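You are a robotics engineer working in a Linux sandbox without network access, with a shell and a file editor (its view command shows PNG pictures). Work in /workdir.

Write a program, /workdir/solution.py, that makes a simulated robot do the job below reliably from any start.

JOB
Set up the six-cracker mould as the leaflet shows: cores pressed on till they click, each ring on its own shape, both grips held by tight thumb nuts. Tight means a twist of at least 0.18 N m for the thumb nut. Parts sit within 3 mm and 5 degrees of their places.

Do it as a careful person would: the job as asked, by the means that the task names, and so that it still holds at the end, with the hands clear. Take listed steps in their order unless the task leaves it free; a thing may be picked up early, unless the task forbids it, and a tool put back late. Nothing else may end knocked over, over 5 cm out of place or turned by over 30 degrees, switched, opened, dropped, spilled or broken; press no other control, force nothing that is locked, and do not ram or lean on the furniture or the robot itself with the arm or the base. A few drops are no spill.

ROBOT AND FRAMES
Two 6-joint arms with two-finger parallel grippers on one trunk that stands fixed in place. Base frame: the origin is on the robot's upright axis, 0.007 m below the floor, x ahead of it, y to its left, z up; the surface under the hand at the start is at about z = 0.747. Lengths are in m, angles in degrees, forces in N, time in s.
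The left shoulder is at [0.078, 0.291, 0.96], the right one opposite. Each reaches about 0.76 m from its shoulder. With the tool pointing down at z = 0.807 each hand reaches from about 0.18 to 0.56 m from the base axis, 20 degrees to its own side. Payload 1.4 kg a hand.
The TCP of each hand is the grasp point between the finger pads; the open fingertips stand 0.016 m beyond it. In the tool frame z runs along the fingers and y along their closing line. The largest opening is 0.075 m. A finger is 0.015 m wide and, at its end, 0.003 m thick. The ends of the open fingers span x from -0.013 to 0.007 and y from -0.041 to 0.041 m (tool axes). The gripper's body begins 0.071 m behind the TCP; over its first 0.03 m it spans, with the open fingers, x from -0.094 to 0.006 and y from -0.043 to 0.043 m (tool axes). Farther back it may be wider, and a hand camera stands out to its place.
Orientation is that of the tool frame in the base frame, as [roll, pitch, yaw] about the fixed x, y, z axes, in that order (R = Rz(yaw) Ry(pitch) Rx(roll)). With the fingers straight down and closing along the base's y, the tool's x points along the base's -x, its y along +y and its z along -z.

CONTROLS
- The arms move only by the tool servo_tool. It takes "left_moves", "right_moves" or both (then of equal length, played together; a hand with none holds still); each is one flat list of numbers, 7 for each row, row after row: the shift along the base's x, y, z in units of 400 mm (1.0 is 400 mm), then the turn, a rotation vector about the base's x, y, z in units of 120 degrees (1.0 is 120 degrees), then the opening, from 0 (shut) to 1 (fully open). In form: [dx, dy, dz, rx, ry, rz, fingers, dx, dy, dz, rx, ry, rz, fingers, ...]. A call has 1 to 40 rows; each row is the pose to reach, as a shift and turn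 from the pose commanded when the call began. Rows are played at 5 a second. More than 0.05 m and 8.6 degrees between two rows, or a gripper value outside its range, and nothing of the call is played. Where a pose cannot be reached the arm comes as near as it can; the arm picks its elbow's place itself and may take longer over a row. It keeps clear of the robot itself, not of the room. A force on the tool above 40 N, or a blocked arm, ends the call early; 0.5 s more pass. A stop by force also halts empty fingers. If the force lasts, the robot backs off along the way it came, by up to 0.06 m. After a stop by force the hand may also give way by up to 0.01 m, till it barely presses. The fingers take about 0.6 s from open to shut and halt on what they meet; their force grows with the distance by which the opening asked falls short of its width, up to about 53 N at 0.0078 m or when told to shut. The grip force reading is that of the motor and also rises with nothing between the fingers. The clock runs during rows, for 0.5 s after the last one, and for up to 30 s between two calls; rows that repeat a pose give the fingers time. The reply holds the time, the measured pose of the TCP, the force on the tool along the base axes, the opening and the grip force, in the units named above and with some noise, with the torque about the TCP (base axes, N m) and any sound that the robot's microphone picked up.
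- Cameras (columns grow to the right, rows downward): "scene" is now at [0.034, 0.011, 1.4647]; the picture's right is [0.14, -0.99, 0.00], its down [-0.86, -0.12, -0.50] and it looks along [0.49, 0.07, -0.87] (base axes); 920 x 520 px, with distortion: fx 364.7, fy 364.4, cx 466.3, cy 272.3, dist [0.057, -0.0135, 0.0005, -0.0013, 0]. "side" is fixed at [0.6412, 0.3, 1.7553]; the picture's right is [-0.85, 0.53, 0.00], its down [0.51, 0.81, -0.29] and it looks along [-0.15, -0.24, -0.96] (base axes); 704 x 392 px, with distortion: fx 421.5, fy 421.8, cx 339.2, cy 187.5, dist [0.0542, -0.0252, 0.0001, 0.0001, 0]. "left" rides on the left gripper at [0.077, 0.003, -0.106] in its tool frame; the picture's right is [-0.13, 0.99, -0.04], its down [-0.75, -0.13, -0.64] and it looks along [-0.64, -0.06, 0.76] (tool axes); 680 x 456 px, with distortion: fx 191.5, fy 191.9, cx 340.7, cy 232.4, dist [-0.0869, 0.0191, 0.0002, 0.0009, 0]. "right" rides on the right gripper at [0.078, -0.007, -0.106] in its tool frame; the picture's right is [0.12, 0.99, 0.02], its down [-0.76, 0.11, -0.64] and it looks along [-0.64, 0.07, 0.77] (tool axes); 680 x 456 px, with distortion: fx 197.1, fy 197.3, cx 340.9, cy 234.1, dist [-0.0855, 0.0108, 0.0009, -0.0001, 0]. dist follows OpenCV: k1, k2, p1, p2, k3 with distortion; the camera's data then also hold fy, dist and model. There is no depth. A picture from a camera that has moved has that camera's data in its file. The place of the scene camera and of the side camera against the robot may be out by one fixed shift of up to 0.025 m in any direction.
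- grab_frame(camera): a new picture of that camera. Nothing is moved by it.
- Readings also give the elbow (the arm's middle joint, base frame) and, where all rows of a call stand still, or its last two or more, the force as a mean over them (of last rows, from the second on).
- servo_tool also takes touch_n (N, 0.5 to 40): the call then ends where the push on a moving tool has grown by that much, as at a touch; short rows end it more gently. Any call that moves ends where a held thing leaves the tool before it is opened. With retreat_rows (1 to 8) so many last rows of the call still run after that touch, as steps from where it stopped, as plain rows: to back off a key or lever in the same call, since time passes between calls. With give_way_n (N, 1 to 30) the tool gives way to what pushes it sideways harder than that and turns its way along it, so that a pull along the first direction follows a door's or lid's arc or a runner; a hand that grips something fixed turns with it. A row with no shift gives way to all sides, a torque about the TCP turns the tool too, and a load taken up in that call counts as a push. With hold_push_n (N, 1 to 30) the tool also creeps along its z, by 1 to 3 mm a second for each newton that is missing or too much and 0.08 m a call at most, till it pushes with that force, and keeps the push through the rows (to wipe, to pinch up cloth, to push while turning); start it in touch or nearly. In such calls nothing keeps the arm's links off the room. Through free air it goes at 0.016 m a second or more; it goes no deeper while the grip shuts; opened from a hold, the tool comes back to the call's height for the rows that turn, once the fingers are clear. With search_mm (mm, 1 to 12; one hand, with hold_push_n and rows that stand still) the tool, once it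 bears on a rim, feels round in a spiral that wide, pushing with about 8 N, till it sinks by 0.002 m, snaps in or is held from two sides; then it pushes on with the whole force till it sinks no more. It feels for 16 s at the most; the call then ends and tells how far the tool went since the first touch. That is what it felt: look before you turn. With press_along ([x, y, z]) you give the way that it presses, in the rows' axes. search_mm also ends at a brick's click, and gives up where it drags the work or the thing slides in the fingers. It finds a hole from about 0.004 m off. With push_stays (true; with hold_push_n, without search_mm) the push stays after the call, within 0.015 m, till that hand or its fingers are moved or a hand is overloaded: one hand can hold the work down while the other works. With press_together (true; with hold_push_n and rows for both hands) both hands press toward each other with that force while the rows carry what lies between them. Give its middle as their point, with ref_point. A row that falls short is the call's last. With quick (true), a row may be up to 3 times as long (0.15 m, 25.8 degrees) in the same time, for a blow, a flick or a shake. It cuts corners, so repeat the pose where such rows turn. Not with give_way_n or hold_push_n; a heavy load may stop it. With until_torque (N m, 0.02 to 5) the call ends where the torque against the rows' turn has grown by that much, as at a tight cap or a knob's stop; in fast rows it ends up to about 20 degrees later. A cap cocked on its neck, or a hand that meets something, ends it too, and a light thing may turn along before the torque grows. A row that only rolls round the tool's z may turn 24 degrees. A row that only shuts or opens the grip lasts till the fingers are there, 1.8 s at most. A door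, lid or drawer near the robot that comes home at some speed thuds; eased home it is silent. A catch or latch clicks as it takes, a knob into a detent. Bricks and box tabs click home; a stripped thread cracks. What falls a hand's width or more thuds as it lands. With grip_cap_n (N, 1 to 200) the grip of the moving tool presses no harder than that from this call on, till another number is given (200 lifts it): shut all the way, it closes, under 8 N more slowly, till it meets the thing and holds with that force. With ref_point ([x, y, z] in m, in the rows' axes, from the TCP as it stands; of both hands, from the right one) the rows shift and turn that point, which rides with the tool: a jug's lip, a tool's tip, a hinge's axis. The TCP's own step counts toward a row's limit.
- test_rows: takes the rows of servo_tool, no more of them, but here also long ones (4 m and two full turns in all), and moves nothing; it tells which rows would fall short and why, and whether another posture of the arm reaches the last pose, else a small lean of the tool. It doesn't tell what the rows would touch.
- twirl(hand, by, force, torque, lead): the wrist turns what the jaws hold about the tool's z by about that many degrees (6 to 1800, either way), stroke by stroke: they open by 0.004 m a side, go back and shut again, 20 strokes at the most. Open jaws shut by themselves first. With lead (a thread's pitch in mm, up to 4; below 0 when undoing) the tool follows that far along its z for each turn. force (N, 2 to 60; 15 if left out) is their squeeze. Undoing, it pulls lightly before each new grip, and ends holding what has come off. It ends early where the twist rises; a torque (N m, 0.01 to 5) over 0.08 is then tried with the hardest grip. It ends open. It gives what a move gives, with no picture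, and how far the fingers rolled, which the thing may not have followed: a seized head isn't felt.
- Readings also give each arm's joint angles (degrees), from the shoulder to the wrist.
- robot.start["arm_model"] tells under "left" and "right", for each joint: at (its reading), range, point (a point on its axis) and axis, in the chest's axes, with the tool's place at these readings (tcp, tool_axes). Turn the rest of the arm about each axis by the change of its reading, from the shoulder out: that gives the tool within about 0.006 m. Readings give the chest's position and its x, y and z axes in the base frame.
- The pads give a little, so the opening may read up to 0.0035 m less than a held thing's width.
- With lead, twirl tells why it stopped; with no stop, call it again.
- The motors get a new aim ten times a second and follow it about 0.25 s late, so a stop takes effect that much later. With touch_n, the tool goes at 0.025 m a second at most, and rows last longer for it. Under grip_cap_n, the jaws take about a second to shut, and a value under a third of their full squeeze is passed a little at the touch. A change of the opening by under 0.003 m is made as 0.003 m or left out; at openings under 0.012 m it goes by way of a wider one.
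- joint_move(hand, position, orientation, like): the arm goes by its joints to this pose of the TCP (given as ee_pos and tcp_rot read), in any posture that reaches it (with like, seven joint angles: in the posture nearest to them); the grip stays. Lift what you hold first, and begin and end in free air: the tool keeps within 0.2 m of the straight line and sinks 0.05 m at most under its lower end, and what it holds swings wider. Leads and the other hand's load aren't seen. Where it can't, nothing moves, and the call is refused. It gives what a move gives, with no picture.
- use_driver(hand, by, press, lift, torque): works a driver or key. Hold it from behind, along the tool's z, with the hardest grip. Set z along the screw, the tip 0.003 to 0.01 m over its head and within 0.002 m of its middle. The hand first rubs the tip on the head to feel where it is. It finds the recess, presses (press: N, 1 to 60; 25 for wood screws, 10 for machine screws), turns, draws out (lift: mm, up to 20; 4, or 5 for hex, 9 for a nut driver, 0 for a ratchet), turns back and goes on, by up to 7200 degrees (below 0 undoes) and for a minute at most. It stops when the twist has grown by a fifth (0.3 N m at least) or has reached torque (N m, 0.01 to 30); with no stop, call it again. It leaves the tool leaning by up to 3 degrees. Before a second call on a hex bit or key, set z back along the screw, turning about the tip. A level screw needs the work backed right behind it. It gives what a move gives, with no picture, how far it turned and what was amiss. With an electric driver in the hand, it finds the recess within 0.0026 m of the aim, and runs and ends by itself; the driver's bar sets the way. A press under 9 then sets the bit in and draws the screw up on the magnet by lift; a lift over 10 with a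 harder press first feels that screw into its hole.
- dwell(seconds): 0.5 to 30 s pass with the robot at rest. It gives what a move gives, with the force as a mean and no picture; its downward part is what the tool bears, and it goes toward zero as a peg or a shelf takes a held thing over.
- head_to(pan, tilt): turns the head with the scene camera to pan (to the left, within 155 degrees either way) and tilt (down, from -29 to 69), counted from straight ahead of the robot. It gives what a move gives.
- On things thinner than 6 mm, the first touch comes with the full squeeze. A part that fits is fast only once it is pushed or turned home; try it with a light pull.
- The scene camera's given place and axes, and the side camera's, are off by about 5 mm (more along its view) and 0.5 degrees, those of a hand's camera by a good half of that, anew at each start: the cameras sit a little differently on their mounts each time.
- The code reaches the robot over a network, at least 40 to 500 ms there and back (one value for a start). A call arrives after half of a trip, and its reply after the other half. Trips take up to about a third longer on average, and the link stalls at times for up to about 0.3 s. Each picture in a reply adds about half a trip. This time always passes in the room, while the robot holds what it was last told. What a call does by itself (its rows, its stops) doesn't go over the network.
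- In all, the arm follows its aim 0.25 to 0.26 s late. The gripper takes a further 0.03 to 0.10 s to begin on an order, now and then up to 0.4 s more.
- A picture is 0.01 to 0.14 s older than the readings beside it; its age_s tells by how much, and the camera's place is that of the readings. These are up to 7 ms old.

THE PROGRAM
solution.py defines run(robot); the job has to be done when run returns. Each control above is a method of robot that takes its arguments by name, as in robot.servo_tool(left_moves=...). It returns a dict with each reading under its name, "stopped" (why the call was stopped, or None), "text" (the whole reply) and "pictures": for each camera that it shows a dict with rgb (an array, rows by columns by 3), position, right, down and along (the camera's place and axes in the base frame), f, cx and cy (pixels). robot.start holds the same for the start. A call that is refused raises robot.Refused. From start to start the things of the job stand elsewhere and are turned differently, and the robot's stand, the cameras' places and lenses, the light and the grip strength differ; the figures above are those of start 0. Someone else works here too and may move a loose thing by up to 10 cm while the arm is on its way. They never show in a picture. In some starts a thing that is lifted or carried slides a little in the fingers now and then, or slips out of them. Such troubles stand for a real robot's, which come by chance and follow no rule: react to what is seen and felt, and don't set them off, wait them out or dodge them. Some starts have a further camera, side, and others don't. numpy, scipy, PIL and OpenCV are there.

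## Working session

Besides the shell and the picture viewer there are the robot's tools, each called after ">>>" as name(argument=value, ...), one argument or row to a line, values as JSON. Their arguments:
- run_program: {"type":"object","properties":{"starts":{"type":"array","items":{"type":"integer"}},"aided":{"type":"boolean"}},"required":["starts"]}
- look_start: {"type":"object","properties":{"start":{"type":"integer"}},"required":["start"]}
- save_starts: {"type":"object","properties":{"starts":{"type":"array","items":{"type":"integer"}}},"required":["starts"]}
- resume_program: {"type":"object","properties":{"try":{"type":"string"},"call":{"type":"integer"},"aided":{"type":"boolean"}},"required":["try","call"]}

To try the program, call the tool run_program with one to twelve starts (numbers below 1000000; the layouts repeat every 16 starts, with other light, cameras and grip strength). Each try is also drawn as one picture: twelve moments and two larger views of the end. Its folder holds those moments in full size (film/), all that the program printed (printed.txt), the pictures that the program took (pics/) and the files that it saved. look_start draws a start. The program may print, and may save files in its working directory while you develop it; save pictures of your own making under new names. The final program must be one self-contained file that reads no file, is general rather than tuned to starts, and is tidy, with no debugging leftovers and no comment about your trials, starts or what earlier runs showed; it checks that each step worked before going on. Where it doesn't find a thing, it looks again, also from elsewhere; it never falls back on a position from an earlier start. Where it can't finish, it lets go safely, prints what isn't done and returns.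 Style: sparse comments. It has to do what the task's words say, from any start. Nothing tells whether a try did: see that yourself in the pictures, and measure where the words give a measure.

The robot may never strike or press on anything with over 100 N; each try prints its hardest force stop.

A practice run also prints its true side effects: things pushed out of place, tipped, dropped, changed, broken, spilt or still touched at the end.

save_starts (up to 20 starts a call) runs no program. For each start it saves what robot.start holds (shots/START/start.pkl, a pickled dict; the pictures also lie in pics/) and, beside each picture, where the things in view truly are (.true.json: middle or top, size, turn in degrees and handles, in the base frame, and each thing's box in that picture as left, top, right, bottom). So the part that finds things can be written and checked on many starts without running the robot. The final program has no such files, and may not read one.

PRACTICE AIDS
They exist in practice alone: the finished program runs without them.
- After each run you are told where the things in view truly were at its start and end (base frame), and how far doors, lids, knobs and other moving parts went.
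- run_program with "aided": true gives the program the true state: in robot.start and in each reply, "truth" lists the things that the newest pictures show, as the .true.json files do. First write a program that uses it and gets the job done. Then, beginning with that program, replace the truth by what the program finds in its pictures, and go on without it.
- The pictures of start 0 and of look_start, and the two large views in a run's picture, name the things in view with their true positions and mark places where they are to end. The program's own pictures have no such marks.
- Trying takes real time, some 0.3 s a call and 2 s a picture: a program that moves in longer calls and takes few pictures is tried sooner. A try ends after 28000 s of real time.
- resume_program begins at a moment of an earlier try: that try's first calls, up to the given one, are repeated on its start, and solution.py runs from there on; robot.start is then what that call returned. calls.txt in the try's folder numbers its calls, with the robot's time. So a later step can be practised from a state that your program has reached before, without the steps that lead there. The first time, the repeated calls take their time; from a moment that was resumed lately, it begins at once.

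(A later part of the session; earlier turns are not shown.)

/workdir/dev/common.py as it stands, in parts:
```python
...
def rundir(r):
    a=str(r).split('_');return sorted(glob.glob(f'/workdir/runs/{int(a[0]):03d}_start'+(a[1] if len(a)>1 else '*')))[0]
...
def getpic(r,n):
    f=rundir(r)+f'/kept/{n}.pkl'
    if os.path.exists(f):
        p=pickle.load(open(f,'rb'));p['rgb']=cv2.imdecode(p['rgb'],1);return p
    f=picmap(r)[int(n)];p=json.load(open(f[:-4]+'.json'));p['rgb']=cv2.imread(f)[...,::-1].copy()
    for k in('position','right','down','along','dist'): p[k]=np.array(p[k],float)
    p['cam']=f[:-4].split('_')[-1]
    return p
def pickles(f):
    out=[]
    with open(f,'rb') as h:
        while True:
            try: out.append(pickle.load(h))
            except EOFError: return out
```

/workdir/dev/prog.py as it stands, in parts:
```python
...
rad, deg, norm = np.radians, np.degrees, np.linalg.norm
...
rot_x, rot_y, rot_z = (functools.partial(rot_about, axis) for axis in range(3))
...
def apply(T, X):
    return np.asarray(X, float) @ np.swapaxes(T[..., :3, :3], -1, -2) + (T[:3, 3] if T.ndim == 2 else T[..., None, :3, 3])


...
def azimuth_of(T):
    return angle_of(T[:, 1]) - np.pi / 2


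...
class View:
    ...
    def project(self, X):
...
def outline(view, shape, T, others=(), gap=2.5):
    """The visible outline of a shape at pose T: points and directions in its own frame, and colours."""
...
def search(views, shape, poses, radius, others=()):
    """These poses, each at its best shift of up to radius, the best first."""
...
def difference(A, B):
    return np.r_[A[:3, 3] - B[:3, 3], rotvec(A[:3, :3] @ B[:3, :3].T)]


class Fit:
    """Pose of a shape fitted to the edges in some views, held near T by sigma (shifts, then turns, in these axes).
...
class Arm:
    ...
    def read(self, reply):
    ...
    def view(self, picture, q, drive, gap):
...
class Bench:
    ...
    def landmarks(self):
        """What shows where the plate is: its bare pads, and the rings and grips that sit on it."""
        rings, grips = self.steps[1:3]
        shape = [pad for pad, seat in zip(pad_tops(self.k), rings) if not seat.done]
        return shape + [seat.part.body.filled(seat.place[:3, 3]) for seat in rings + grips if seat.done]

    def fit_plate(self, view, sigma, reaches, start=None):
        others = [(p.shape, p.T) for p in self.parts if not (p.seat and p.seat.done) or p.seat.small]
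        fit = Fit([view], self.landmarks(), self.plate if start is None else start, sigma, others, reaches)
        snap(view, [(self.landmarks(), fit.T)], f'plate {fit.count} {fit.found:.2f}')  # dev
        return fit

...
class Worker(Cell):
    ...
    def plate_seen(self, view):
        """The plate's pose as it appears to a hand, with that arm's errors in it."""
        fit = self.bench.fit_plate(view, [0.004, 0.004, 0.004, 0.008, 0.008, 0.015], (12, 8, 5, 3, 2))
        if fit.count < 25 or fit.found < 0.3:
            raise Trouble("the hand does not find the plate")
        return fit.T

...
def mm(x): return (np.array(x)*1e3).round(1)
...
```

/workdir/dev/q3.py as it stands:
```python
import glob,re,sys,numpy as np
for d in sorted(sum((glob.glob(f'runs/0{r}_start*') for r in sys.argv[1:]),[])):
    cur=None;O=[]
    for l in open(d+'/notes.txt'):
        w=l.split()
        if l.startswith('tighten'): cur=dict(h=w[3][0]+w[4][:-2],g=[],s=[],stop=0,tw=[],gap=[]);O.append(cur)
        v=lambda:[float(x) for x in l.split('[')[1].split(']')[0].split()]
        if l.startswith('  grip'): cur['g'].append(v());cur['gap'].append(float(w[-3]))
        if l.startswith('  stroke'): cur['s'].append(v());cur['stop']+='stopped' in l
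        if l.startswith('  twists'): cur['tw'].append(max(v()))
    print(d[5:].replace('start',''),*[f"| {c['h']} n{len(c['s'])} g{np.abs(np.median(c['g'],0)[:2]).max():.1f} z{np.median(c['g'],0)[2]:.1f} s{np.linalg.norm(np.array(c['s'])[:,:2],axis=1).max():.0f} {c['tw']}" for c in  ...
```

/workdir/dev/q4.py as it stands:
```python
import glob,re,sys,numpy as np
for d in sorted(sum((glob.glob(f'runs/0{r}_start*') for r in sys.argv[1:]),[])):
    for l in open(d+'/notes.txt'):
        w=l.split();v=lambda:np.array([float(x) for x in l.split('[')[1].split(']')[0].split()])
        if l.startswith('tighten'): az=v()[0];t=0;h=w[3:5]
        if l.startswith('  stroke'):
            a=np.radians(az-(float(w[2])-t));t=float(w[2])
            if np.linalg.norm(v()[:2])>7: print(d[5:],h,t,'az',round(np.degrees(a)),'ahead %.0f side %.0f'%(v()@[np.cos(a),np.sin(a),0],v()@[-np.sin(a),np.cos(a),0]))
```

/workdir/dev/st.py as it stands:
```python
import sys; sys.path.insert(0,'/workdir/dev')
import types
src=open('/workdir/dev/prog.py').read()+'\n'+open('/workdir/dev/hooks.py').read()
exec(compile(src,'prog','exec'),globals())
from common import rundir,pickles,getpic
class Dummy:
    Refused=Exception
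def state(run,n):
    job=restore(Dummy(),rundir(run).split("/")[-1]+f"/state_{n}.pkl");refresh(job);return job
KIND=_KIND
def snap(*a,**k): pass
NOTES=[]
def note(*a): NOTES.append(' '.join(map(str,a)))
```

>>> run_program(
  starts=[96,97,98,99,100,101,103,105,106,109,110,111],
  aided=true,
)

```text
start 96: the program ran to its end; ended at 1538 s after 837 calls; force stops 0; side effects: none; picture: runs/040_start96/film.png
truly, at the start (base frame, m): round ring middle [0.702, 0.274, 0.761], turned -53.0 degrees; six-sided ring middle [0.529, 0.263, 0.765], turned -44.0 degrees; square ring middle [0.452, 0.314, 0.765], turned -28.0 degrees; round ring middle [0.447, -0.223, 0.765], turned -37.0 degrees; six-sided ring middle [0.354, -0.178, 0.765], turned 37.0 degrees; square ring middle [0.57, -0.22, 0.765], turned -106.0 degrees; wooden grip middle [0.429, 0.158, 0.765], turned 63.0 degrees; wooden grip middle [0.37, -0.025, 0.765], turned 86.0 degrees; mould core middle [0.393, 0.211, 0.764], turned 46.0 degrees; mould core middle [0.292, 0.14, 0.755], turned -129.0 degrees; mould core middle [0.332, 0.107, 0.768], turned 144.0 degrees; mould core middle [0.322, 0.064, 0.764], turned 60.0 degrees; mould core middle [0.316, -0.01, 0.764], turned 74.0 degrees; mould core middle [0.319, -0.083, 0.764], turned -97.0 degrees; thumb nut middle [0.322, 0.266, 0.754], turned -180.0 degrees; thumb nut middle [0.277, -0.143, 0.763], turned 152.0 degrees
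truly, at the end (base frame, m): round ring middle [0.511, 0.11, 0.781], turned -66.0 degrees; six-sided ring middle [0.571, 0.021, 0.781], turned -40.0 degrees; square ring middle [0.587, 0.094, 0.781], turned -11.0 degrees; round ring middle [0.556, -0.053, 0.781], turned -18.0 degrees; six-sided ring middle [0.496, 0.037, 0.781], turned 78.0 degrees; square ring middle [0.48, -0.037, 0.781], turned -11.0 degrees; wooden grip middle [0.562, 0.166, 0.781], turned -11.0 degrees; wooden grip middle [0.505, -0.108, 0.781], turned -12.0 degrees; mould core middle [0.511, 0.11, 0.79], turned -130.0 degrees; mould core middle [0.587, 0.094, 0.79], turned 170.0 degrees; mould core middle [0.496, 0.037, 0.79], turned 168.0 degrees; mould core middle [0.556, -0.052, 0.79], turned -176.0 degrees; mould core middle [0.481, -0.037, 0.79], turned 175.0 degrees; mould core middle [0.571, 0.021, 0.79], turned -150.0 degrees; thumb nut middle [0.562, 0.166, 0.797], turned 13.0 degrees; thumb nut middle [0.505, -0.108, 0.797], turned -13.0 degrees
Trying again: the fingers did not close on a nut

start 97: the program ran to its end; ended at 2146 s after 1185 calls; force stops 0; side effects: none; picture: runs/040_start97/film.png
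truly, at the start (base frame, m): round ring middle [0.526, 0.242, 0.753], turned 144.0 degrees; six-sided ring middle [0.602, 0.247, 0.753], turned 103.0 degrees; square ring middle [0.754, -0.163, 0.753], turned -113.0 degrees; round ring middle [0.638, -0.179, 0.753], turned 85.0 degrees; six-sided ring middle [0.547, -0.166, 0.753], turned 167.0 degrees; square ring middle [0.727, 0.33, 0.753], turned -179.0 degrees; wooden grip middle [0.519, 0.129, 0.753], turned 96.0 degrees; wooden grip middle [0.513, -0.037, 0.753], turned -83.0 degrees; mould core middle [0.395, 0.223, 0.752], turned 2.0 degrees; mould core middle [0.412, 0.114, 0.752], turned -27.0 degrees; mould core middle [0.433, 0.028, 0.756], turned -123.0 degrees; mould core middle [0.436, -0.013, 0.752], turned 5.0 degrees; mould core middle [0.45, -0.063, 0.752], turned 12.0 degrees; mould core middle [0.479, -0.143, 0.752], turned -82.0 degrees; thumb nut middle [0.427, 0.263, 0.75], turned -147.0 degrees; thumb nut middle [0.519, -0.226, 0.75], turned -138.0 degrees
truly, at the end (base frame, m): round ring middle [0.595, 0.121, 0.768], turned 130.0 degrees; six-sided ring middle [0.681, 0.056, 0.768], turned 97.0 degrees; square ring middle [0.614, -0.029, 0.768], turned -83.0 degrees; round ring middle [0.691, -0.019, 0.768], turned 105.0 degrees; six-sided ring middle [0.605, 0.046, 0.768], turned -143.0 degrees; square ring middle [0.672, 0.13, 0.768], turned -173.0 degrees; wooden grip middle [0.625, 0.191, 0.768], turned -173.0 degrees; wooden grip middle [0.661, -0.089, 0.768], turned -173.0 degrees; mould core middle [0.672, 0.13, 0.778], turned 35.0 degrees; mould core middle [0.595, 0.121, 0.778], turned -137.0 degrees; mould core middle [0.614, -0.029, 0.778], turned -91.0 degrees;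 mould core middle [0.605, 0.046, 0.778], turned 163.0 degrees; mould core middle [0.691, -0.019, 0.778], turned 155.0 degrees; mould core middle [0.681, 0.055, 0.778], turned 159.0 degrees; thumb nut middle [0.625, 0.191, 0.785], turned 52.0 degrees; thumb nut middle [0.661, -0.089, 0.785], turned 143.0 degrees
Trying again: a core is not where it was seen
Trying again: the left nut does not go on

start 98: the program ran to its end; ended at 1911 s after 943 calls; force stops 0; side effects: none; picture: runs/040_start98/film.png
truly, at the start (base frame, m): round ring middle [0.391, 0.653, 0.756], turned 146.0 degrees; six-sided ring middle [0.308, 0.602, 0.756], turned 85.0 degrees; square ring middle [0.206, 0.571, 0.756], turned 160.0 degrees; round ring middle [0.611, 0.198, 0.756], turned -159.0 degrees; six-sided ring middle [0.503, 0.168, 0.756], turned -169.0 degrees; square ring middle [0.69, 0.289, 0.756], turned -59.0 degrees; wooden grip middle [0.324, 0.396, 0.756], turned 127.0 degrees; wooden grip middle [0.412, 0.259, 0.756], turned 133.0 degrees; mould core middle [0.204, 0.385, 0.755], turned -61.0 degrees; mould core middle [0.247, 0.347, 0.755], turned 6.0 degrees; mould core middle [0.306, 0.316, 0.755], turned 67.0 degrees; mould core middle [0.312, 0.291, 0.759], turned -175.0 degrees; mould core middle [0.338, 0.25, 0.755], turned 17.0 degrees; mould core middle [0.369, 0.208, 0.755], turned 121.0 degrees; thumb nut middle [0.167, 0.471, 0.753], turned 28.0 degrees; thumb nut middle [0.463, 0.092, 0.753], turned -82.0 degrees
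truly, at the end (base frame, m): round ring middle [0.394, 0.47, 0.773], turned 130.0 degrees; six-sided ring middle [0.445, 0.405, 0.773], turned 68.0 degrees; square ring middle [0.461, 0.521, 0.773], turned -142.0 degrees; round ring middle [0.561, 0.392, 0.773], turned -138.0 degrees; six-sided ring middle [0.511, 0.457, 0.773], turned -112.0 degrees; square ring middle [0.495, 0.341, 0.773], turned -52.0 degrees; wooden grip middle [0.384, 0.552, 0.773], turned -142.0 degrees; wooden grip middle [0.572, 0.31, 0.773], turned -142.0 degrees; mould core middle [0.445, 0.406, 0.783], turned -110.0 degrees; mould core middle [0.562, 0.392, 0.783], turned -104.0 degrees; mould core middle [0.395, 0.47, 0.783], turned -99.0 degrees; mould core middle [0.461, 0.522, 0.783], turned 12.0 degrees; mould core middle [0.495, 0.341, 0.783], turned -137.0 degrees; mould core middle [0.512, 0.457, 0.783], turned -89.0 degrees; thumb nut middle [0.384, 0.553, 0.791], turned -2.0 degrees; thumb nut middle [0.573, 0.31, 0.791], turned 6.0 degrees
Trying again: the near left core does not go on
Trying again: the hand does not find the plate
Trying again: the hand does not find the plate
Trying again: a nut is not where it was seen
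Trying again: no part for the left nut can be had

start 99: the program ran to its end; ended at 1478 s after 848 calls; force stops 0; side effects: none; picture: runs/040_start99/film.png
truly, at the start (base frame, m): round ring middle [0.686, -0.18, 0.761], turned -130.0 degrees; six-sided ring middle [0.602, 0.283, 0.761], turned -54.0 degrees; square ring middle [0.511, 0.299, 0.761], turned 112.0 degrees; round ring middle [0.451, 0.261, 0.761], turned 2.0 degrees; six-sided ring middle [0.504, -0.207, 0.761], turned 128.0 degrees; square ring middle [0.574, -0.175, 0.761], turned -71.0 degrees; wooden grip middle [0.434, 0.117, 0.761], turned 76.0 degrees; wooden grip middle [0.469, -0.027, 0.761], turned 94.0 degrees; mould core middle [0.367, 0.211, 0.76], turned -32.0 degrees; mould core middle [0.318, 0.152, 0.751], turned 113.0 degrees; mould core middle [0.365, 0.048, 0.764], turned -99.0 degrees; mould core middle [0.378, 0.014, 0.764], turned -105.0 degrees; mould core middle [0.383, -0.1, 0.76], turned -16.0 degrees; mould core middle [0.407, -0.144, 0.76], turned 12.0 degrees; thumb nut middle [0.389, 0.255, 0.759], turned 93.0 degrees; thumb nut middle [0.43, -0.159, 0.759], turned -57.0 degrees
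truly, at the end (base frame, m): round ring middle [0.616, -0.012, 0.776], turned -132.0 degrees; six-sided ring middle [0.607, 0.06, 0.776], turned -83.0 degrees; square ring middle [0.597, 0.132, 0.776], turned 97.0 degrees; round ring middle [0.524, 0.122, 0.776], turned -16.0 degrees; six-sided ring middle [0.533, 0.05, 0.776], turned 157.0 degrees; square ring middle [0.543, -0.021, 0.776], turned -82.0 degrees; wooden grip middle [0.588, -0.079, 0.776], turned 8.0 degrees; wooden grip middle [0.552, 0.189, 0.776], turned -173.0 degrees; mould core middle [0.524, 0.122, 0.785], turned 143.0 degrees; mould core middle [0.616, -0.011, 0.785], turned -171.0 degrees; mould core middle [0.534, 0.05, 0.785], turned -72.0 degrees; mould core middle [0.598, 0.131, 0.785], turned -73.0 degrees; mould core middle [0.543, -0.021, 0.785], turned 108.0 degrees; mould core middle [0.607, 0.06, 0.785], turned -169.0 degrees; thumb nut middle [0.553, 0.189, 0.792], turned -163.0 degrees; thumb nut middle [0.588, -0.078, 0.792], turned 49.0 degrees

start 100: the program ran to its end; ended at 1769 s after 926 calls; force stops 0; side effects: none; picture: runs/040_start100/film.png
truly, at the start (base frame, m): round ring middle [0.467, 0.3, 0.767], turned -84.0 degrees; six-sided ring middle [0.548, 0.281, 0.767], turned -96.0 degrees; square ring middle [0.615, 0.247, 0.767], turned 77.0 degrees; round ring middle [0.439, -0.221, 0.764], turned -111.0 degrees; six-sided ring middle [0.381, -0.138, 0.767], turned -138.0 degrees; square ring middle [0.589, -0.201, 0.765], turned -151.0 degrees; wooden grip middle [0.405, 0.166, 0.767], turned 43.0 degrees; wooden grip middle [0.387, -0.026, 0.767], turned -105.0 degrees; mould core middle [0.347, 0.277, 0.765], turned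 -12.0 degrees; mould core middle [0.29, 0.192, 0.756], turned 122.0 degrees; mould core middle [0.347, 0.109, 0.765], turned 48.0 degrees; mould core middle [0.341, 0.061, 0.765], turned 150.0 degrees; mould core middle [0.331, 0.036, 0.77], turned -178.0 degrees; mould core middle [0.323, -0.055, 0.765], turned 61.0 degrees; thumb nut middle [0.39, 0.327, 0.764], turned -62.0 degrees; thumb nut middle [0.283, -0.089, 0.764], turned -142.0 degrees
truly, at the end (base frame, m): round ring middle [0.509, 0.137, 0.782], turned -116.0 degrees; six-sided ring middle [0.571, 0.046, 0.782], turned -101.0 degrees; square ring middle [0.587, 0.122, 0.782], turned 79.0 degrees; round ring middle [0.556, -0.03, 0.782], turned -41.0 degrees; six-sided ring middle [0.494, 0.062, 0.782], turned -101.0 degrees; square ring middle [0.479, -0.014, 0.782], turned -101.0 degrees; wooden grip middle [0.561, 0.196, 0.782], turned -12.0 degrees; wooden grip middle [0.504, -0.088, 0.782], turned 168.0 degrees; mould core middle [0.509, 0.137, 0.792], turned 74.0 degrees; mould core middle [0.494, 0.062, 0.792], turned -124.0 degrees; mould core middle [0.587, 0.122, 0.792], turned 174.0 degrees; mould core middle [0.572, 0.046, 0.792], turned 133.0 degrees; mould core middle [0.479, -0.014, 0.792], turned 145.0 degrees; mould core middle [0.557, -0.029, 0.792], turned -92.0 degrees; thumb nut middle [0.505, -0.087, 0.8], turned 54.0 degrees; thumb nut middle [0.561, 0.195, 0.8], turned 123.0 degrees
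Trying again: stopped in row 4 (left hand): the held thing left the tool; the commanded pose is now the measured one
Trying again: stopped in row 5 (left hand): the held thing left the tool; the commanded pose is now the measured one
Trying again: stopped in row 6 (left hand): the held thing left the tool; the commanded pose is now the measured one

start 101: the program ran to its end; ended at 1873 s after 866 calls; force stops 0; side effects: none; picture: runs/040_start101/film.png
truly, at the start (base frame, m): round ring middle [0.749, 0.284, 0.761], turned 88.0 degrees; six-sided ring middle [0.627, 0.28, 0.761], turned 144.0 degrees; square ring middle [0.534, 0.273, 0.761], turned 117.0 degrees; round ring middle [0.654, -0.209, 0.761], turned 178.0 degrees; six-sided ring middle [0.559, -0.214, 0.761], turned 175.0 degrees; square ring middle [0.758, -0.208, 0.761], turned 137.0 degrees; wooden grip middle [0.537, 0.156, 0.761], turned -121.0 degrees; wooden grip middle [0.537, -0.034, 0.761], turned 89.0 degrees; mould core middle [0.461, 0.25, 0.76], turned 13.0 degrees; mould core middle [0.447, 0.185, 0.76], turned -25.0 degrees; mould core middle [0.452, 0.1, 0.764], turned 116.0 degrees; mould core middle [0.447, 0.033, 0.764], turned -163.0 degrees; mould core middle [0.458, -0.01, 0.76], turned -20.0 degrees; mould core middle [0.478, -0.064, 0.76], turned -78.0 degrees; thumb nut middle [0.435, 0.29, 0.759], turned 170.0 degrees; thumb nut middle [0.493, -0.108, 0.759], turned -33.0 degrees
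truly, at the end (base frame, m): round ring middle [0.629, 0.133, 0.778], turned 65.0 degrees; six-sided ring middle [0.71, 0.055, 0.778], turned 149.0 degrees; square ring middle [0.709, 0.134, 0.778], turned 90.0 degrees; round ring middle [0.71, -0.023, 0.778], turned -166.0 degrees; six-sided ring middle [0.63, 0.056, 0.778], turned -90.0 degrees; square ring middle [0.63, -0.023, 0.778], turned 90.0 degrees; wooden grip middle [0.67, 0.202, 0.777], turned 179.0 degrees; wooden grip middle [0.669, -0.092, 0.777], turned 0.0 degrees; mould core middle [0.71, 0.055, 0.788], turned -128.0 degrees; mould core middle [0.629, -0.023, 0.788], turned 135.0 degrees; mould core middle [0.629, 0.133, 0.788], turned 146.0 degrees; mould core middle [0.629, 0.055, 0.788], turned -154.0 degrees; mould core middle [0.71, 0.133, 0.788], turned 129.0 degrees; mould core middle [0.71, -0.023, 0.788], turned 83.0 degrees; thumb nut middle [0.669, 0.202, 0.795], turned 50.0 degrees; thumb nut middle [0.669, -0.092, 0.795], turned -171.0 degrees

start 103: the program ran to its end; ended at 2424 s after 1302 calls; force stops 0; side effects: none; picture: runs/040_start103/film.png
truly, at the start (base frame, m): round ring middle [0.685, 0.311, 0.755], turned -26.0 degrees; six-sided ring middle [0.583, 0.3, 0.755], turned 72.0 degrees; square ring middle [0.588, -0.198, 0.755], turned -132.0 degrees; round ring middle [0.451, 0.269, 0.755], turned -106.0 degrees; six-sided ring middle [0.492, -0.261, 0.755], turned -145.0 degrees; square ring middle [0.746, -0.21, 0.755], turned 14.0 degrees; wooden grip middle [0.459, 0.098, 0.755], turned 102.0 degrees; wooden grip middle [0.489, -0.046, 0.755], turned 79.0 degrees; mould core middle [0.366, 0.205, 0.754], turned -39.0 degrees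; mould core middle [0.425, 0.112, 0.754], turned 34.0 degrees; mould core middle [0.404, 0.038, 0.758], turned -7.0 degrees; mould core middle [0.424, -0.02, 0.758], turned 28.0 degrees; mould core middle [0.421, -0.077, 0.758], turned -166.0 degrees; mould core middle [0.421, -0.11, 0.758], turned -89.0 degrees; thumb nut middle [0.37, 0.286, 0.752], turned 60.0 degrees; thumb nut middle [0.436, -0.198, 0.752], turned 114.0 degrees
truly, at the end (base frame, m): round ring middle [0.648, -0.039, 0.771], turned -67.0 degrees; six-sided ring middle [0.641, 0.039, 0.771], turned 35.0 degrees; square ring middle [0.567, -0.046, 0.771], turned -175.0 degrees; round ring middle [0.554, 0.111, 0.771], turned -130.0 degrees; six-sided ring middle [0.56, 0.032, 0.771], turned -26.0 degrees; square ring middle [0.635, 0.118, 0.771], turned 95.0 degrees; wooden grip middle [0.589, 0.183, 0.771], turned -175.0 degrees; wooden grip middle [0.612, -0.112, 0.771], turned 5.0 degrees; mould core middle [0.641, 0.039, 0.781], turned -179.0 degrees; mould core middle [0.647, -0.04, 0.781], turned 122.0 degrees; mould core middle [0.554, 0.111, 0.781], turned 19.0 degrees; mould core middle [0.635, 0.118, 0.781], turned 51.0 degrees; mould core middle [0.56, 0.033, 0.781], turned -131.0 degrees; mould core middle [0.566, -0.046, 0.781], turned -115.0 degrees; thumb nut middle [0.589, 0.183, 0.788], turned 130.0 degrees; thumb nut middle [0.612, -0.112, 0.788], turned 159.0 degrees
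Trying again: a core is not where it was seen
Trying again: the right nut does not get tight
Trying again: stopped in row 3 (right hand): the held thing left the tool; the commanded pose is now the measured one
Trying again: stopped in row 3 (right hand): the held thing left the tool; the commanded pose is now the measured one
Trying again: stopped in row 3 (right hand): the held thing left the tool; the commanded pose is now the measured one

start 105: the program ran to its end; ended at 1812 s after 879 calls; force stops 0; side effects: none; picture: runs/040_start105/film.png
truly, at the start (base frame, m): round ring middle [0.679, 0.222, 0.752], turned -143.0 degrees; six-sided ring middle [0.606, 0.209, 0.752], turned -127.0 degrees; square ring middle [0.487, 0.237, 0.752], turned 57.0 degrees; round ring middle [0.557, -0.271, 0.752], turned 48.0 degrees; six-sided ring middle [0.483, -0.234, 0.752], turned -98.0 degrees; square ring middle [0.677, -0.283, 0.752], turned 77.0 degrees; wooden grip middle [0.466, 0.083, 0.752], turned 97.0 degrees; wooden grip middle [0.465, -0.09, 0.752], turned 72.0 degrees; mould core middle [0.416, 0.155, 0.751], turned -12.0 degrees; mould core middle [0.369, 0.125, 0.751], turned 96.0 degrees; mould core middle [0.387, 0.025, 0.751], turned -17.0 degrees; mould core middle [0.389, -0.017, 0.755], turned 151.0 degrees; mould core middle [0.385, -0.093, 0.755], turned 63.0 degrees; mould core middle [0.391, -0.135, 0.751], turned -53.0 degrees; thumb nut middle [0.432, 0.254, 0.749], turned -15.0 degrees; thumb nut middle [0.397, -0.178, 0.749], turned -105.0 degrees
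truly, at the end (base frame, m): round ring middle [0.558, 0.065, 0.769], turned -165.0 degrees; six-sided ring middle [0.638, -0.022, 0.769], turned -93.0 degrees; square ring middle [0.643, 0.061, 0.769], turned 87.0 degrees; round ring middle [0.634, -0.105, 0.769], turned 74.0 degrees; six-sided ring middle [0.554, -0.018, 0.769], turned -33.0 degrees; square ring middle [0.549, -0.1, 0.769], turned 87.0 degrees; wooden grip middle [0.604, 0.134, 0.769], turned 177.0 degrees; wooden grip middle [0.587, -0.175, 0.769], turned -3.0 degrees; mould core middle [0.639, -0.022, 0.779], turned -96.0 degrees; mould core middle [0.559, 0.065, 0.779], turned 156.0 degrees; mould core middle [0.643, 0.06, 0.779], turned 143.0 degrees; mould core middle [0.554, -0.017, 0.779], turned 166.0 degrees; mould core middle [0.549, -0.1, 0.779], turned 41.0 degrees; mould core middle [0.634, -0.105, 0.779], turned 104.0 degrees; thumb nut middle [0.605, 0.135, 0.787], turned 70.0 degrees; thumb nut middle [0.588, -0.174, 0.787], turned -39.0 degrees

start 106: the program ran to its end; ended at 1701 s after 1004 calls; force stops 0; side effects: none; picture: runs/040_start106/film.png
truly, at the start (base frame, m): round ring middle [0.771, 0.159, 0.762], turned -91.0 degrees; six-sided ring middle [0.624, 0.132, 0.762], turned 30.0 degrees; square ring middle [0.555, 0.154, 0.762], turned -88.0 degrees; round ring middle [0.601, -0.365, 0.762], turned -42.0 degrees; six-sided ring middle [0.48, -0.336, 0.762], turned 117.0 degrees; square ring middle [0.708, -0.341, 0.762], turned 100.0 degrees; wooden grip middle [0.51, 0.021, 0.762], turned -124.0 degrees; wooden grip middle [0.502, -0.17, 0.762], turned -129.0 degrees; mould core middle [0.437, 0.067, 0.761], turned 62.0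 degrees; mould core middle [0.455, -0.003, 0.761], turned -17.0 degrees; mould core middle [0.435, -0.054, 0.761], turned -40.0 degrees; mould core middle [0.449, -0.097, 0.765], turned 160.0 degrees; mould core middle [0.458, -0.123, 0.761], turned -14.0 degrees; mould core middle [0.433, -0.182, 0.761], turned 26.0 degrees; thumb nut middle [0.435, 0.22, 0.76], turned 18.0 degrees; thumb nut middle [0.413, -0.242, 0.76], turned -17.0 degrees
truly, at the end (base frame, m): round ring middle [0.597, -0.006, 0.778], turned -113.0 degrees; six-sided ring middle [0.666, -0.089, 0.778], turned -35.0 degrees; square ring middle [0.674, -0.014, 0.778], turned -96.0 degrees; round ring middle [0.657, -0.164, 0.778], turned -60.0 degrees; six-sided ring middle [0.589, -0.081, 0.778], turned -156.0 degrees; square ring middle [0.581, -0.155, 0.778], turned 84.0 degrees; wooden grip middle [0.643, 0.056, 0.778], turned -6.0 degrees; wooden grip middle [0.612, -0.225, 0.778], turned 174.0 degrees; mould core middle [0.666, -0.089, 0.787], turned -175.0 degrees; mould core middle [0.658, -0.164, 0.787], turned -176.0 degrees; mould core middle [0.598, -0.006, 0.787], turned -126.0 degrees; mould core middle [0.674, -0.014, 0.787], turned -137.0 degrees; mould core middle [0.589, -0.081, 0.787], turned 71.0 degrees; mould core middle [0.581, -0.156, 0.787], turned 99.0 degrees; thumb nut middle [0.643, 0.055, 0.794], turned -42.0 degrees; thumb nut middle [0.612, -0.225, 0.794], turned -96.0 degrees
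Trying again: stopped in row 4 (left hand): the held thing left the tool; the commanded pose is now the measured one
Trying again: the near middle core does not go on
Trying again: the hand does not get to a core

start 109: the program ran to its end; ended at 1814 s after 867 calls; force stops 0; side effects: none; picture: runs/040_start109/film.png
truly, at the start (base frame, m): round ring middle [0.697, -0.031, 0.762], turned -116.0 degrees; six-sided ring middle [0.565, -0.003, 0.765], turned -139.0 degrees; square ring middle [0.509, -0.493, 0.765], turned 164.0 degrees; round ring middle [0.45, -0.021, 0.765], turned 164.0 degrees; six-sided ring middle [0.407, -0.451, 0.765], turned 161.0 degrees; square ring middle [0.613, -0.535, 0.765], turned -32.0 degrees; wooden grip middle [0.438, -0.173, 0.765], turned -88.0 degrees; wooden grip middle [0.415, -0.333, 0.765], turned 86.0 degrees; mould core middle [0.372, -0.127, 0.764], turned -30.0 degrees; mould core middle [0.3, -0.17, 0.755], turned 177.0 degrees; mould core middle [0.352, -0.249, 0.769], turned -17.0 degrees; mould core middle [0.36, -0.292, 0.764], turned -12.0 degrees; mould core middle [0.328, -0.315, 0.769], turned -10.0 degrees; mould core middle [0.325, -0.427, 0.764], turned -46.0 degrees; thumb nut middle [0.374, -0.044, 0.763], turned 67.0 degrees; thumb nut middle [0.34, -0.454, 0.763], turned -7.0 degrees
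truly, at the end (base frame, m): round ring middle [0.567, -0.351, 0.782], turned -143.0 degrees; six-sided ring middle [0.578, -0.27, 0.782], turned -158.0 degrees; square ring middle [0.485, -0.339, 0.782], turned 173.0 degrees; round ring middle [0.506, -0.179, 0.782], turned 139.0 degrees; six-sided ring middle [0.496, -0.259, 0.782], turned -157.0 degrees; square ring middle [0.589, -0.19, 0.782], turned -8.0 degrees; wooden grip middle [0.557, -0.115, 0.782], turned 172.0 degrees; wooden grip middle [0.517, -0.415, 0.782], turned -7.0 degrees; mould core middle [0.589, -0.19, 0.793], turned 98.0 degrees; mould core middle [0.507, -0.179, 0.793], turned 33.0 degrees; mould core middle [0.496, -0.259, 0.793], turned -29.0 degrees; mould core middle [0.579, -0.27, 0.793], turned 137.0 degrees; mould core middle [0.485, -0.34, 0.793], turned -23.0 degrees; mould core middle [0.568, -0.351, 0.793], turned 83.0 degrees; thumb nut middle [0.557, -0.114, 0.8], turned 131.0 degrees; thumb nut middle [0.517, -0.415, 0.8], turned 112.0 degrees

start 110: the program ran to its end; ended at 690 s after 405 calls; force stops 0; side effects: gm core1 on the floor; picture: runs/040_start110/film.png
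truly, at the start (base frame, m): round ring middle [0.748, 0.341, 0.747], turned 97.0 degrees; six-sided ring middle [0.592, 0.312, 0.75], turned 22.0 degrees; square ring middle [0.506, 0.322, 0.75], turned 57.0 degrees; round ring middle [0.692, -0.183, 0.75], turned -96.0 degrees; six-sided ring middle [0.577, -0.132, 0.75], turned 57.0 degrees; square ring middle [0.789, -0.125, 0.75], turned -34.0 degrees; wooden grip middle [0.506, 0.184, 0.75], turned -86.0 degrees; wooden grip middle [0.539, -0.024, 0.75], turned 89.0 degrees; mould core middle [0.438, 0.188, 0.749], turned 38.0 degrees; mould core middle [0.382, 0.163, 0.741], turned -117.0 degrees; mould core middle [0.429, 0.096, 0.753], turned 24.0 degrees; mould core middle [0.437, 0.026, 0.753], turned 149.0 degrees; mould core middle [0.472, -0.031, 0.749], turned -18.0 degrees; mould core middle [0.468, -0.087, 0.753], turned 35.0 degrees; thumb nut middle [0.419, 0.363, 0.748], turned 128.0 degrees; thumb nut middle [0.497, -0.162, 0.748], turned -35.0 degrees
truly, at the end (base frame, m): round ring middle [0.585, 0.332, 0.75], turned 93.0 degrees; six-sided ring middle [0.482, 0.302, 0.75], turned 21.0 degrees; square ring middle [0.396, 0.312, 0.75], turned 56.0 degrees; round ring middle [0.577, -0.194, 0.75], turned -96.0 degrees; six-sided ring middle [0.463, -0.142, 0.75], turned 56.0 degrees; square ring middle [0.62, -0.141, 0.75], turned -38.0 degrees; wooden grip middle [0.393, 0.173, 0.75], turned -85.0 degrees; wooden grip middle [0.431, -0.037, 0.75], turned 87.0 degrees; mould core middle [0.486, 0.154, 0.777], turned 180.0 degrees; mould core middle [0.229, -0.396, 0.001], turned -119.0 degrees; mould core middle [0.494, 0.075, 0.777], turned 51.0 degrees; mould core middle [0.567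, 0.162, 0.777], turned -177.0 degrees; mould core middle [0.575, 0.083, 0.777], turned 148.0 degrees; mould core middle [0.503, -0.004, 0.777], turned 48.0 degrees; thumb nut middle [0.31, 0.354, 0.748], turned 127.0 degrees; thumb nut middle [0.383, -0.172, 0.748], turned -35.0 degrees
Trying again: a core is not where it was seen
Trying again: a core is not where it was seen
Trying again: a core is not where it was seen
Trying again: a core is not where it was seen
Trying again: no part for the far right core can be had
Trying again: a core is not where it was seen
iews, 0.008)
    ~~~~~~~~~~~^^^^^^^^^^^^^^^^^^^^
  File "solution.py", line 1752, in locate
    raise Trouble(f"a {part} is not where it was seen")
<run_path>.Trouble: a core is not where it was seen

start 111: the program ran to its end; ended at 1917 s after 926 calls; force stops 0; side effects: none; picture: runs/040_start111/film.png
truly, at the start (base frame, m): round ring middle [0.635, 0.226, 0.767], turned -86.0 degrees; six-sided ring middle [0.768, 0.289, 0.767], turned 142.0 degrees; square ring middle [0.522, 0.235, 0.767], turned 96.0 degrees; round ring middle [0.664, -0.234, 0.767], turned 177.0 degrees; six-sided ring middle [0.562, -0.26, 0.767], turned 77.0 degrees; square ring middle [0.762, -0.219, 0.767], turned -95.0 degrees; wooden grip middle [0.55, 0.08, 0.767], turned -71.0 degrees; wooden grip middle [0.534, -0.113, 0.767], turned 129.0 degrees; mould core middle [0.425, 0.169, 0.766], turned -15.0 degrees; mould core middle [0.431, 0.122, 0.766], turned -177.0 degrees; mould core middle [0.461, 0.061, 0.766], turned 12.0 degrees; mould core middle [0.467, -0.023, 0.766], turned 52.0 degrees; mould core middle [0.455, -0.076, 0.766], turned -162.0 degrees; mould core middle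 [0.47, -0.115, 0.766], turned -97.0 degrees; thumb nut middle [0.442, 0.251, 0.764], turned 112.0 degrees; thumb nut middle [0.451, -0.251, 0.764], turned -161.0 degrees
truly, at the end (base frame, m): round ring middle [0.614, 0.077, 0.783], turned -99.0 degrees; six-sided ring middle [0.696, 0.0, 0.783], turned 151.0 degrees; square ring middle [0.694, 0.078, 0.783], turned 91.0 degrees; round ring middle [0.697, -0.08, 0.783], turned -170.0 degrees; six-sided ring middle [0.615, -0.003, 0.783], turned 151.0 degrees; square ring middle [0.616, -0.081, 0.783], turned -89.0 degrees; wooden grip middle [0.658, -0.148, 0.783], turned -180.0 degrees; wooden grip middle [0.652, 0.145, 0.783], turned -179.0 degrees; mould core middle [0.617, -0.081, 0.793], turned 147.0 degrees; mould core middle [0.614, 0.076, 0.793], turned -168.0 degrees; mould core middle [0.696, -0.001, 0.793], turned -55.0 degrees; mould core middle [0.694, 0.078, 0.793], turned -47.0 degrees; mould core middle [0.615, -0.002, 0.793], turned 132.0 degrees; mould core middle [0.697, -0.079, 0.793], turned 53.0 degrees; thumb nut middle [0.653, 0.145, 0.8], turned 54.0 degrees; thumb nut middle [0.658, -0.148, 0.8], turned 114.0 degrees
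Trying again: the fingers did not close on the plate
```

```bash
cd /workdir; for d in runs/040_*; do echo $d $(grep END $d/notes.txt | cut -c1-130); done; python3 dev/q3.py 40; grep TROUBLE runs/040_*/notes.txt | sed 's/runs.040_start//; s/.notes.txt:TROUBLE//; s/the commanded pose is now the measured one//; s/.advance., .<genexpr>., .deliver., //' | cut -c1-150 | grep -v "^110"
```

```text
runs/040_start100 END calls 926 t 1768.7 real 2533 cpu 61 not done: []
runs/040_start101 END calls 866 t 1872.6 real 2875 cpu 57 not done: []
runs/040_start103 END calls 1302 t 2423.3 real 3746 cpu 58 not done: ['right nut']
runs/040_start105 END calls 879 t 1811.1 real 2814 cpu 61 not done: []
runs/040_start106 END calls 1004 t 1700.5 real 2696 cpu 61 not done: []
runs/040_start109 END calls 867 t 1812.9 real 2749 cpu 56 not done: []
runs/040_start110 END calls 405 t 689.7 real 992 cpu 49 not done: ['far right core', 'far left green ring', 'far middle pink ring', 'far right yello
runs/040_start111 END calls 926 t 1916.4 real 2964 cpu 67 not done: []
runs/040_start96 END calls 837 t 1537.3 real 2383 cpu 55 not done: []
runs/040_start97 END calls 1185 t 2145.3 real 3378 cpu 59 not done: []
runs/040_start98 END calls 943 t 1910.8 real 2820 cpu 61 not done: []
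runs/040_start99 END calls 848 t 1477.6 real 2387 cpu 59 not done: []
040_100 | r15 n12 g1.4 z-0.2 s6 [0.42] | l25 n12 g2.7 z0.1 s2 [0.41]
040_101 | r40 n19 g1.6 z0.6 s7 [0.4] | l15 n15 g1.9 z0.0 s2 [0.36]
040_103 | l15 n16 g2.6 z-0.1 s2 [0.31] | r25 n29 g3.0 z0.4 s18 [0.035, 0.035, 0.04, 0.05, 0.04, 0.03, 0.0, 0.0, 0.0, 0.0, 0.0, 0.0, 0.06, 0.0, 0.0, 0.0] | r25 n10 g3.0 z0.2 s15 [0.0, 0.0, 0.0, 0.0, 0.0, 0.0, 0.0, 0.0, 0.12] | r30 n7 g3.1 z1.1 s16 [0.0, 0.0, 0.0, 0.24, 0.29, 0.02] | r25 n5 g3.0 z0.6 s16 [0.0, 0.0, 0.0, 0.0]
040_105 | r15 n17 g1.2 z-1.7 s2 [0.02, 0.43] | l15 n16 g2.5 z-0.4 s5 [0.34]
040_106 | r15 n13 g1.4 z-0.9 s5 [0.33] | l30 n15 g2.6 z0.7 s3 [0.37]
040_109 | r15 n14 g3.0 z-0.3 s3 [0.39] | r15 n14 g2.2 z1.1 s3 [0.4]
040_110
040_111 | l30 n14 g2.0 z0.3 s2 [0.53] | r20 n13 g4.2 z0.0 s4 [0.38]
040_96 | r15 n13 g1.7 z0.3 s3 [0.38] | l20 n13 g2.9 z-1.4 s2 [0.41]
040_97 | r35 n14 g2.5 z-0.5 s3 [0.435] | l15 n22 g1.5 z-1.9 s3 [0.05, 0.04, 0.06, 0.06, 0.03, 0.02, 0.0, 0.05, 0.05, 0.0, 0.06, 0.06, 0.35]
040_98 | l15 n15 g1.7 z-0.4 s3 [0.04, 0.31] | l15 n14 g1.2 z0.2 s2 [0.43]
040_99 | l15 n14 g1.1 z0.1 s2 [0.35] | r35 n15 g3.4 z1.4 s4 [0.38]
100 569 stopped in row 4 (left hand): the held thing left the tool;  ['put_in', 'insert', 'approach', 'route', 'swing', 'servo']
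100 591 stopped in row 5 (left hand): the held thing left the tool;  ['take', 'rise', 'servo']
100 770 stopped in row 6 (left hand): the held thing left the tool;  ['put_in', 'insert', 'approach', 'route', 'swing', 'servo']
103 247 a core is not where it was seen ['inspect', 'locate']
103 976 the right nut does not get tight ['advance', 'tighten']
103 1104 stopped in row 3 (right hand): the held thing left the tool;  ['advance', 'tighten', 'twist_tight', 'fingers', 'servo']
103 1205 stopped in row 3 (right hand): the held thing left the tool;  ['advance', 'tighten', 'twist_tight', 'fingers', 'servo']
103 1275 stopped in row 3 (right hand): the held thing left the tool;  ['advance', 'tighten', 'twist_tight', 'fingers', 'servo']
106 78 stopped in row 4 (left hand): the held thing left the tool;  ['draw_board', '<genexpr>', 'deliver', 'set_down', 'approach', 'route', 'swing', '
106 327 the near middle core does not go on ['put_in', 'insert']
106 361 the hand does not get to a core ['take']
111 186 the fingers did not close on the plate ['draw_board', 'slide_board']
96 594 the fingers did not close on a nut ['take']
97 131 a core is not where it was seen ['draw_board', '<genexpr>', 'deliver', 'inspect', 'locate']
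97 698 the left nut does not go on ['put_in', 'insert']
98 264 the near left core does not go on ['put_in', 'insert']
98 577 the hand does not find the plate ['put_in', 'insert', 'sight_seat', 'plate_seen']
98 632 the hand does not find the plate ['put_in', 'insert', 'sight_seat', 'plate_seen']
98 807 a nut is not where it was seen ['inspect', 'locate']
98 817 no part for the left nut can be had ['advance']
```

```bash
cd /workdir; awk '/^tighten right/{f++} f==1' runs/040_start103/notes.txt | sed -n '1,5p;24,36p' | cut -c1-130;  awk '/^tighten right/{f++} f==3' runs/040_start103/notes.txt | sed -n '1,19p' | cut -c1-150; python3 dev/q4.py 40 | awk '{print $6,$8,$10}' | tr '\n' ';'
```

```text
tighten right nut right 25.0 [ 90. -50.]
  grip 690 [ 2.  -3.3 -3.4] 25.1 twist 0.02
  stroke 691 140.0 [-0.7  0.1 -4. ] twist 0.1 
  grip 695 [ 2.5 -2.1  0.4] 25.3 twist -0.04
  stroke 696 280.0 [ 1.4 -2.8 -1.2] twist 0.11 
  twists [ 0.   -0.02  0.04 -0.02  0.03  0.02  0.03] 0.07500000000000001 []
  grip 773 [ 1.9 -3.2 -1.9] 24.8 twist -0.02
  stroke 774 1411.0 [-0.3 -1.2 -2.6] twist 0.1 
  grip 778 [ 2.  -2.8  0.8] 25.3 twist -0.04
  stroke 779 1550.0 [ 0.4 -2.1 -0.7] twist 0.03 
  grip 783 [ 1.8 -3.2  1. ] 24.6 twist -0.01
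  stroke 784 1629.0 [ -4.5 -10.   -0.8] twist -0.02 stopped in row 13 
  twists [ 0.   -0.01 -0.02  0.    0.05  0.04 -0.01] 0.07500000000000001 []
  grip 799 [ 1.7 -3.   1. ] 25.1 twist -0.06
  stroke 800 1722.0 [-4.4 -9.6 -0.9] twist -0.05 stopped in row 15 
  twists [ 0.    0.04 -0.03  0.01  0.01] 0.07500000000000001 []
  grip 815 [ 1.1 -3.3  0.6] 24.8 twist -0.06
  stroke 816 1808.0 [ -5.3 -10.2  -1.2] twist -0.03 stopped in row 14 
tighten right nut right 30.0 [ 91. -49.]
  grip 1117 [ 0.9 -2.8  0.3] 24.8 twist 0.0
  stroke 1118 60.0 [12.5  3.4  5. ] twist -0.05 stopped in row 10 
  twists [ 0.   -0.14] 0.08 []
  grip 1130 [ 2.1 -2.8  1.2] 24.8 twist -0.06
  stroke 1131 124.0 [10.1  0.5  3.7] twist 0.06 stopped in row 11 
  twists [ 0.   -0.11 -0.03] 0.08 []
  grip 1144 [ 0.9 -3.1  1.1] 24.8 twist -0.07
  stroke 1145 187.0 [12.3  2.5  5. ] twist -0.01 stopped in row 11 
  twists [ 0.   -0.19  0.  ] 0.08 []
  grip 1158 [ 0.7 -3.7  1.3] 24.8 twist -0.08
  stroke 1159 250.0 [9.  1.7 3.4] twist 0.0 stopped in row 11 
  twists [0.   0.24] 0.08 []
  grip 1171 [ 0.9 -3.3  1.1] 24.8 twist -0.03
  stroke 1172 314.0 [12.4  2.3  5.3] twist -0.03 stopped in row 11 
  twists [ 0.    0.29 -0.03] 0.08 []
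  grip 1185 [ 0.6 -2.7 -0.1] 24.8 twist -0.09
  stroke 1186 383.0 [15.5 -1.9  4.4] twist -0.02 stopped in row 11 
  twists [ 0.   -0.12  0.02] 0.08 []
-14 -0 -10;-4 -3 -10;-3 -4 -10;11 -6 -9;-3 -4 -10;4 -6 -10;-3 -1 -10;-3 15 -9;2 14 -7;1 10 -5;2 9 -6;1 14 -7;2 14 -7;2 10 -6;1 14 -7;2 14 -8;22 13 -7;25 12 -6;22 12 -7;24 12 -6;23 12 -8;27 12 -5;26 8 -4;30 11 -5;31 12 -4;27 9 -4;28 12 -4;28 9 -3;27 12 -4;22 14 -8;30 12 -4;20 13 -10;22 13 -8;22 9 -6;34 7 -6;22 11 -7;
```

```bash
cd /workdir; cat > dev/q7.py <<'E'
# tighten: plate-based point vs direct nut fit
from st import *
import st,glob,re
def hand_view(job,L,run,n):
    p=getpic(run,n);a=job.arms[p['cam']=='right'];m=max(k for k in L if k<n and a.name+'_ee_pos' in L[k][2]);a.held=None;a.read(L[m][2])
    return a,a.view(p,a.q,0,a.gap)
if __name__=='__main__':
  ims=[]
  for d in sorted(glob.glob('runs/040_*')):
    run='40_'+d.split('start')[1];L={n:(name,k,r) for n,name,k,r in pickles(d+'/log.pkl')};o=[]
    for l in open(d+'/notes.txt'):
        if l.startswith('STATE'): s=int(l.split()[1])
        if l.startswith('tighten'):
            job=state(run,s);B=job.bench;seat=[x for x in B.steps[3] if str(x).startswith(l.split()[1])][0]
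            n=min(k for k in L if k>s and L[k][0]=='grab_frame');a,v=hand_view(job,L,run,n)
            P=job.plate_seen(v)@seat.place;f=Fit([v],seat.part.shape,P,[.005,.005,.001,1e-3,1e-3,1e-3],(),(12,8,5,3,2));R=rot_z(azimuth_of(v.tool))
            o.append(f"{n} {mm((P-B.plate@seat.place)[:3,3]@R).round()} nut{mm((f.T-P)[:2,3]@R[:2,:2]).round()}")
    print(run,*o[:3],sep=' | ')
E
python3 dev/q7.py
```

```text
40_100 | 681 [3. 3. 0.] nut[ 0. -1.] | 856 [1. 1. 0.] nut[ 1. -1.]
40_101 | 622 [0. 4. 4.] nut[ 2. -0.] | 760 [ 2.  2. -0.] nut[ 2. -1.]
40_103 | 561 [ 0.  3. -0.] nut[ 2. -1.] | 688 [ 9. -2.  2.] nut[ 2. -1.] | 983 [ 8. -3.  2.] nut[-4. -0.]
40_105 | 621 [ 2.  1. -0.] nut[ 3. -1.] | 766 [ 2.  2. -1.] nut[ 3. -1.]
40_106 | 787 [ 2.  2. -0.] nut[ 0. -1.] | 900 [-0.  2.  0.] nut[ 1. -0.]
40_109 | 641 [2. 3. 0.] nut[ 1. -0.] | 764 [4. 2. 0.] nut[ 1. -0.]
40_110
40_111 | 718 [ 2.  0. -1.] nut[ 1. -1.] | 831 [-2. -4.  2.] nut[ 0. -1.]
40_96 | 639 [ 3.  3. -0.] nut[ 0. -1.] | 758 [ 1.  2. -0.] nut[ 1. -1.]
40_97 | 759 [ 2.  2. -0.] nut[ 0. -0.] | 879 [-0.  2. -0.] nut[ 1. -1.]
40_98 | 702 [ 2.  0. -0.] nut[ 1. -1.] | 862 [ 1.  2. -0.] nut[ 1. -1.]
40_99 | 619 [ 1.  2. -1.] nut[ 1. -1.] | 739 [ 0. -3.  3.] nut[1. 0.]
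```

```bash
cd /workdir; cat > dev/q8.py <<'E'
from q7 import *
run='40_103';d=rundir(run);L={n:(name,k,r) for n,name,k,r in pickles(d+'/log.pkl')};ims=[]
for l in open(d+'/notes.txt'):
    if l.startswith('MOVE') and 'inf' not in l: m=re.search(r"\('(\w+)', (-?\d+).*, (-?\d+), (-?\d+)\)",l)
    if 'plate seen' in l and m[1]=='right': print(m[2],m[3],l[13:].strip())
S=sorted(int(f.split('_')[-1][:-4]) for f in glob.glob(d+'/state_*'))
for n in (688,983):
    job=state(run,max(s for s in S if s<n));B=job.bench;a,v=hand_view(job,L,run,n);print(deg(a.q).round(1),deg(a.errors[:6]).round(1),mm(a.errors[6:9]),deg(a.errors[9:12]).round(1),deg(a.errors[12:18]).round(2))
    f=B.fit_plate(v,[0.004, 0.004, 0.004, 0.008, 0.008, 0.015], (12, 8, 5, 3, 2));print(f.count,f.found,mm(difference(f.T,B.plate)))
    im=np.ascontiguousarray(v.rgb[...,::-1].astype(np.uint8))
    for T,c in((B.plate,(0,0,255)),(f.T,(255,255,0))):
        for u in v.project(apply(T,outline(v,B.landmarks(),T)[0])): cv2.circle(im,tuple(u.astype(int)),1,c,-1)
    ims.append(im[60:380,110:570])
cv2.imwrite('dev/t.png',np.hstack(ims))
E
python3 dev/q8.py
```

```text
20 35 [-0.   0.6  0.7  0.1  0.5 -0.9]
30 35 [ 3.8  7.1  2.  -0.9 -3.6 12.2]
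25 65 [0.3 5.3 1.1 4.4 0.8 8.3]
20 5 [ 0.1 -0.7 -0.3  0.   0.1  2.8]
20 5 [  3.3   2.2   2.   -0.6 -11.7  10.1]
20 20 [ 1.4  1.8  1.4  1.2 -6.   7.3]
[ 16.   60.3  44.4  60.9 -27.8 -71.9] [-0.6  0.2 -1.   6.3  0.3 -2.2] [-3.2 -3.3  1. ] [-0.2 -0.2 -0.1] [-0.02  0.   -0.   -0.09 -0.03  0.03]
191 0.8925233632764871 [-0.1  8.7  3.1  6.6 -2.3 16.8]
[ 16.   59.8  45.8  60.5 -27.8 -72.2] [-0.6  0.2 -1.   6.3  0.3 -2.2] [-3.2 -3.3  1. ] [-0.2 -0.2 -0.1] [-0.02  0.   -0.   -0.09 -0.03  0.03]
187 0.8990384603066061 [-0.3  8.1  3.3  7.5 -0.7 20.9]
```

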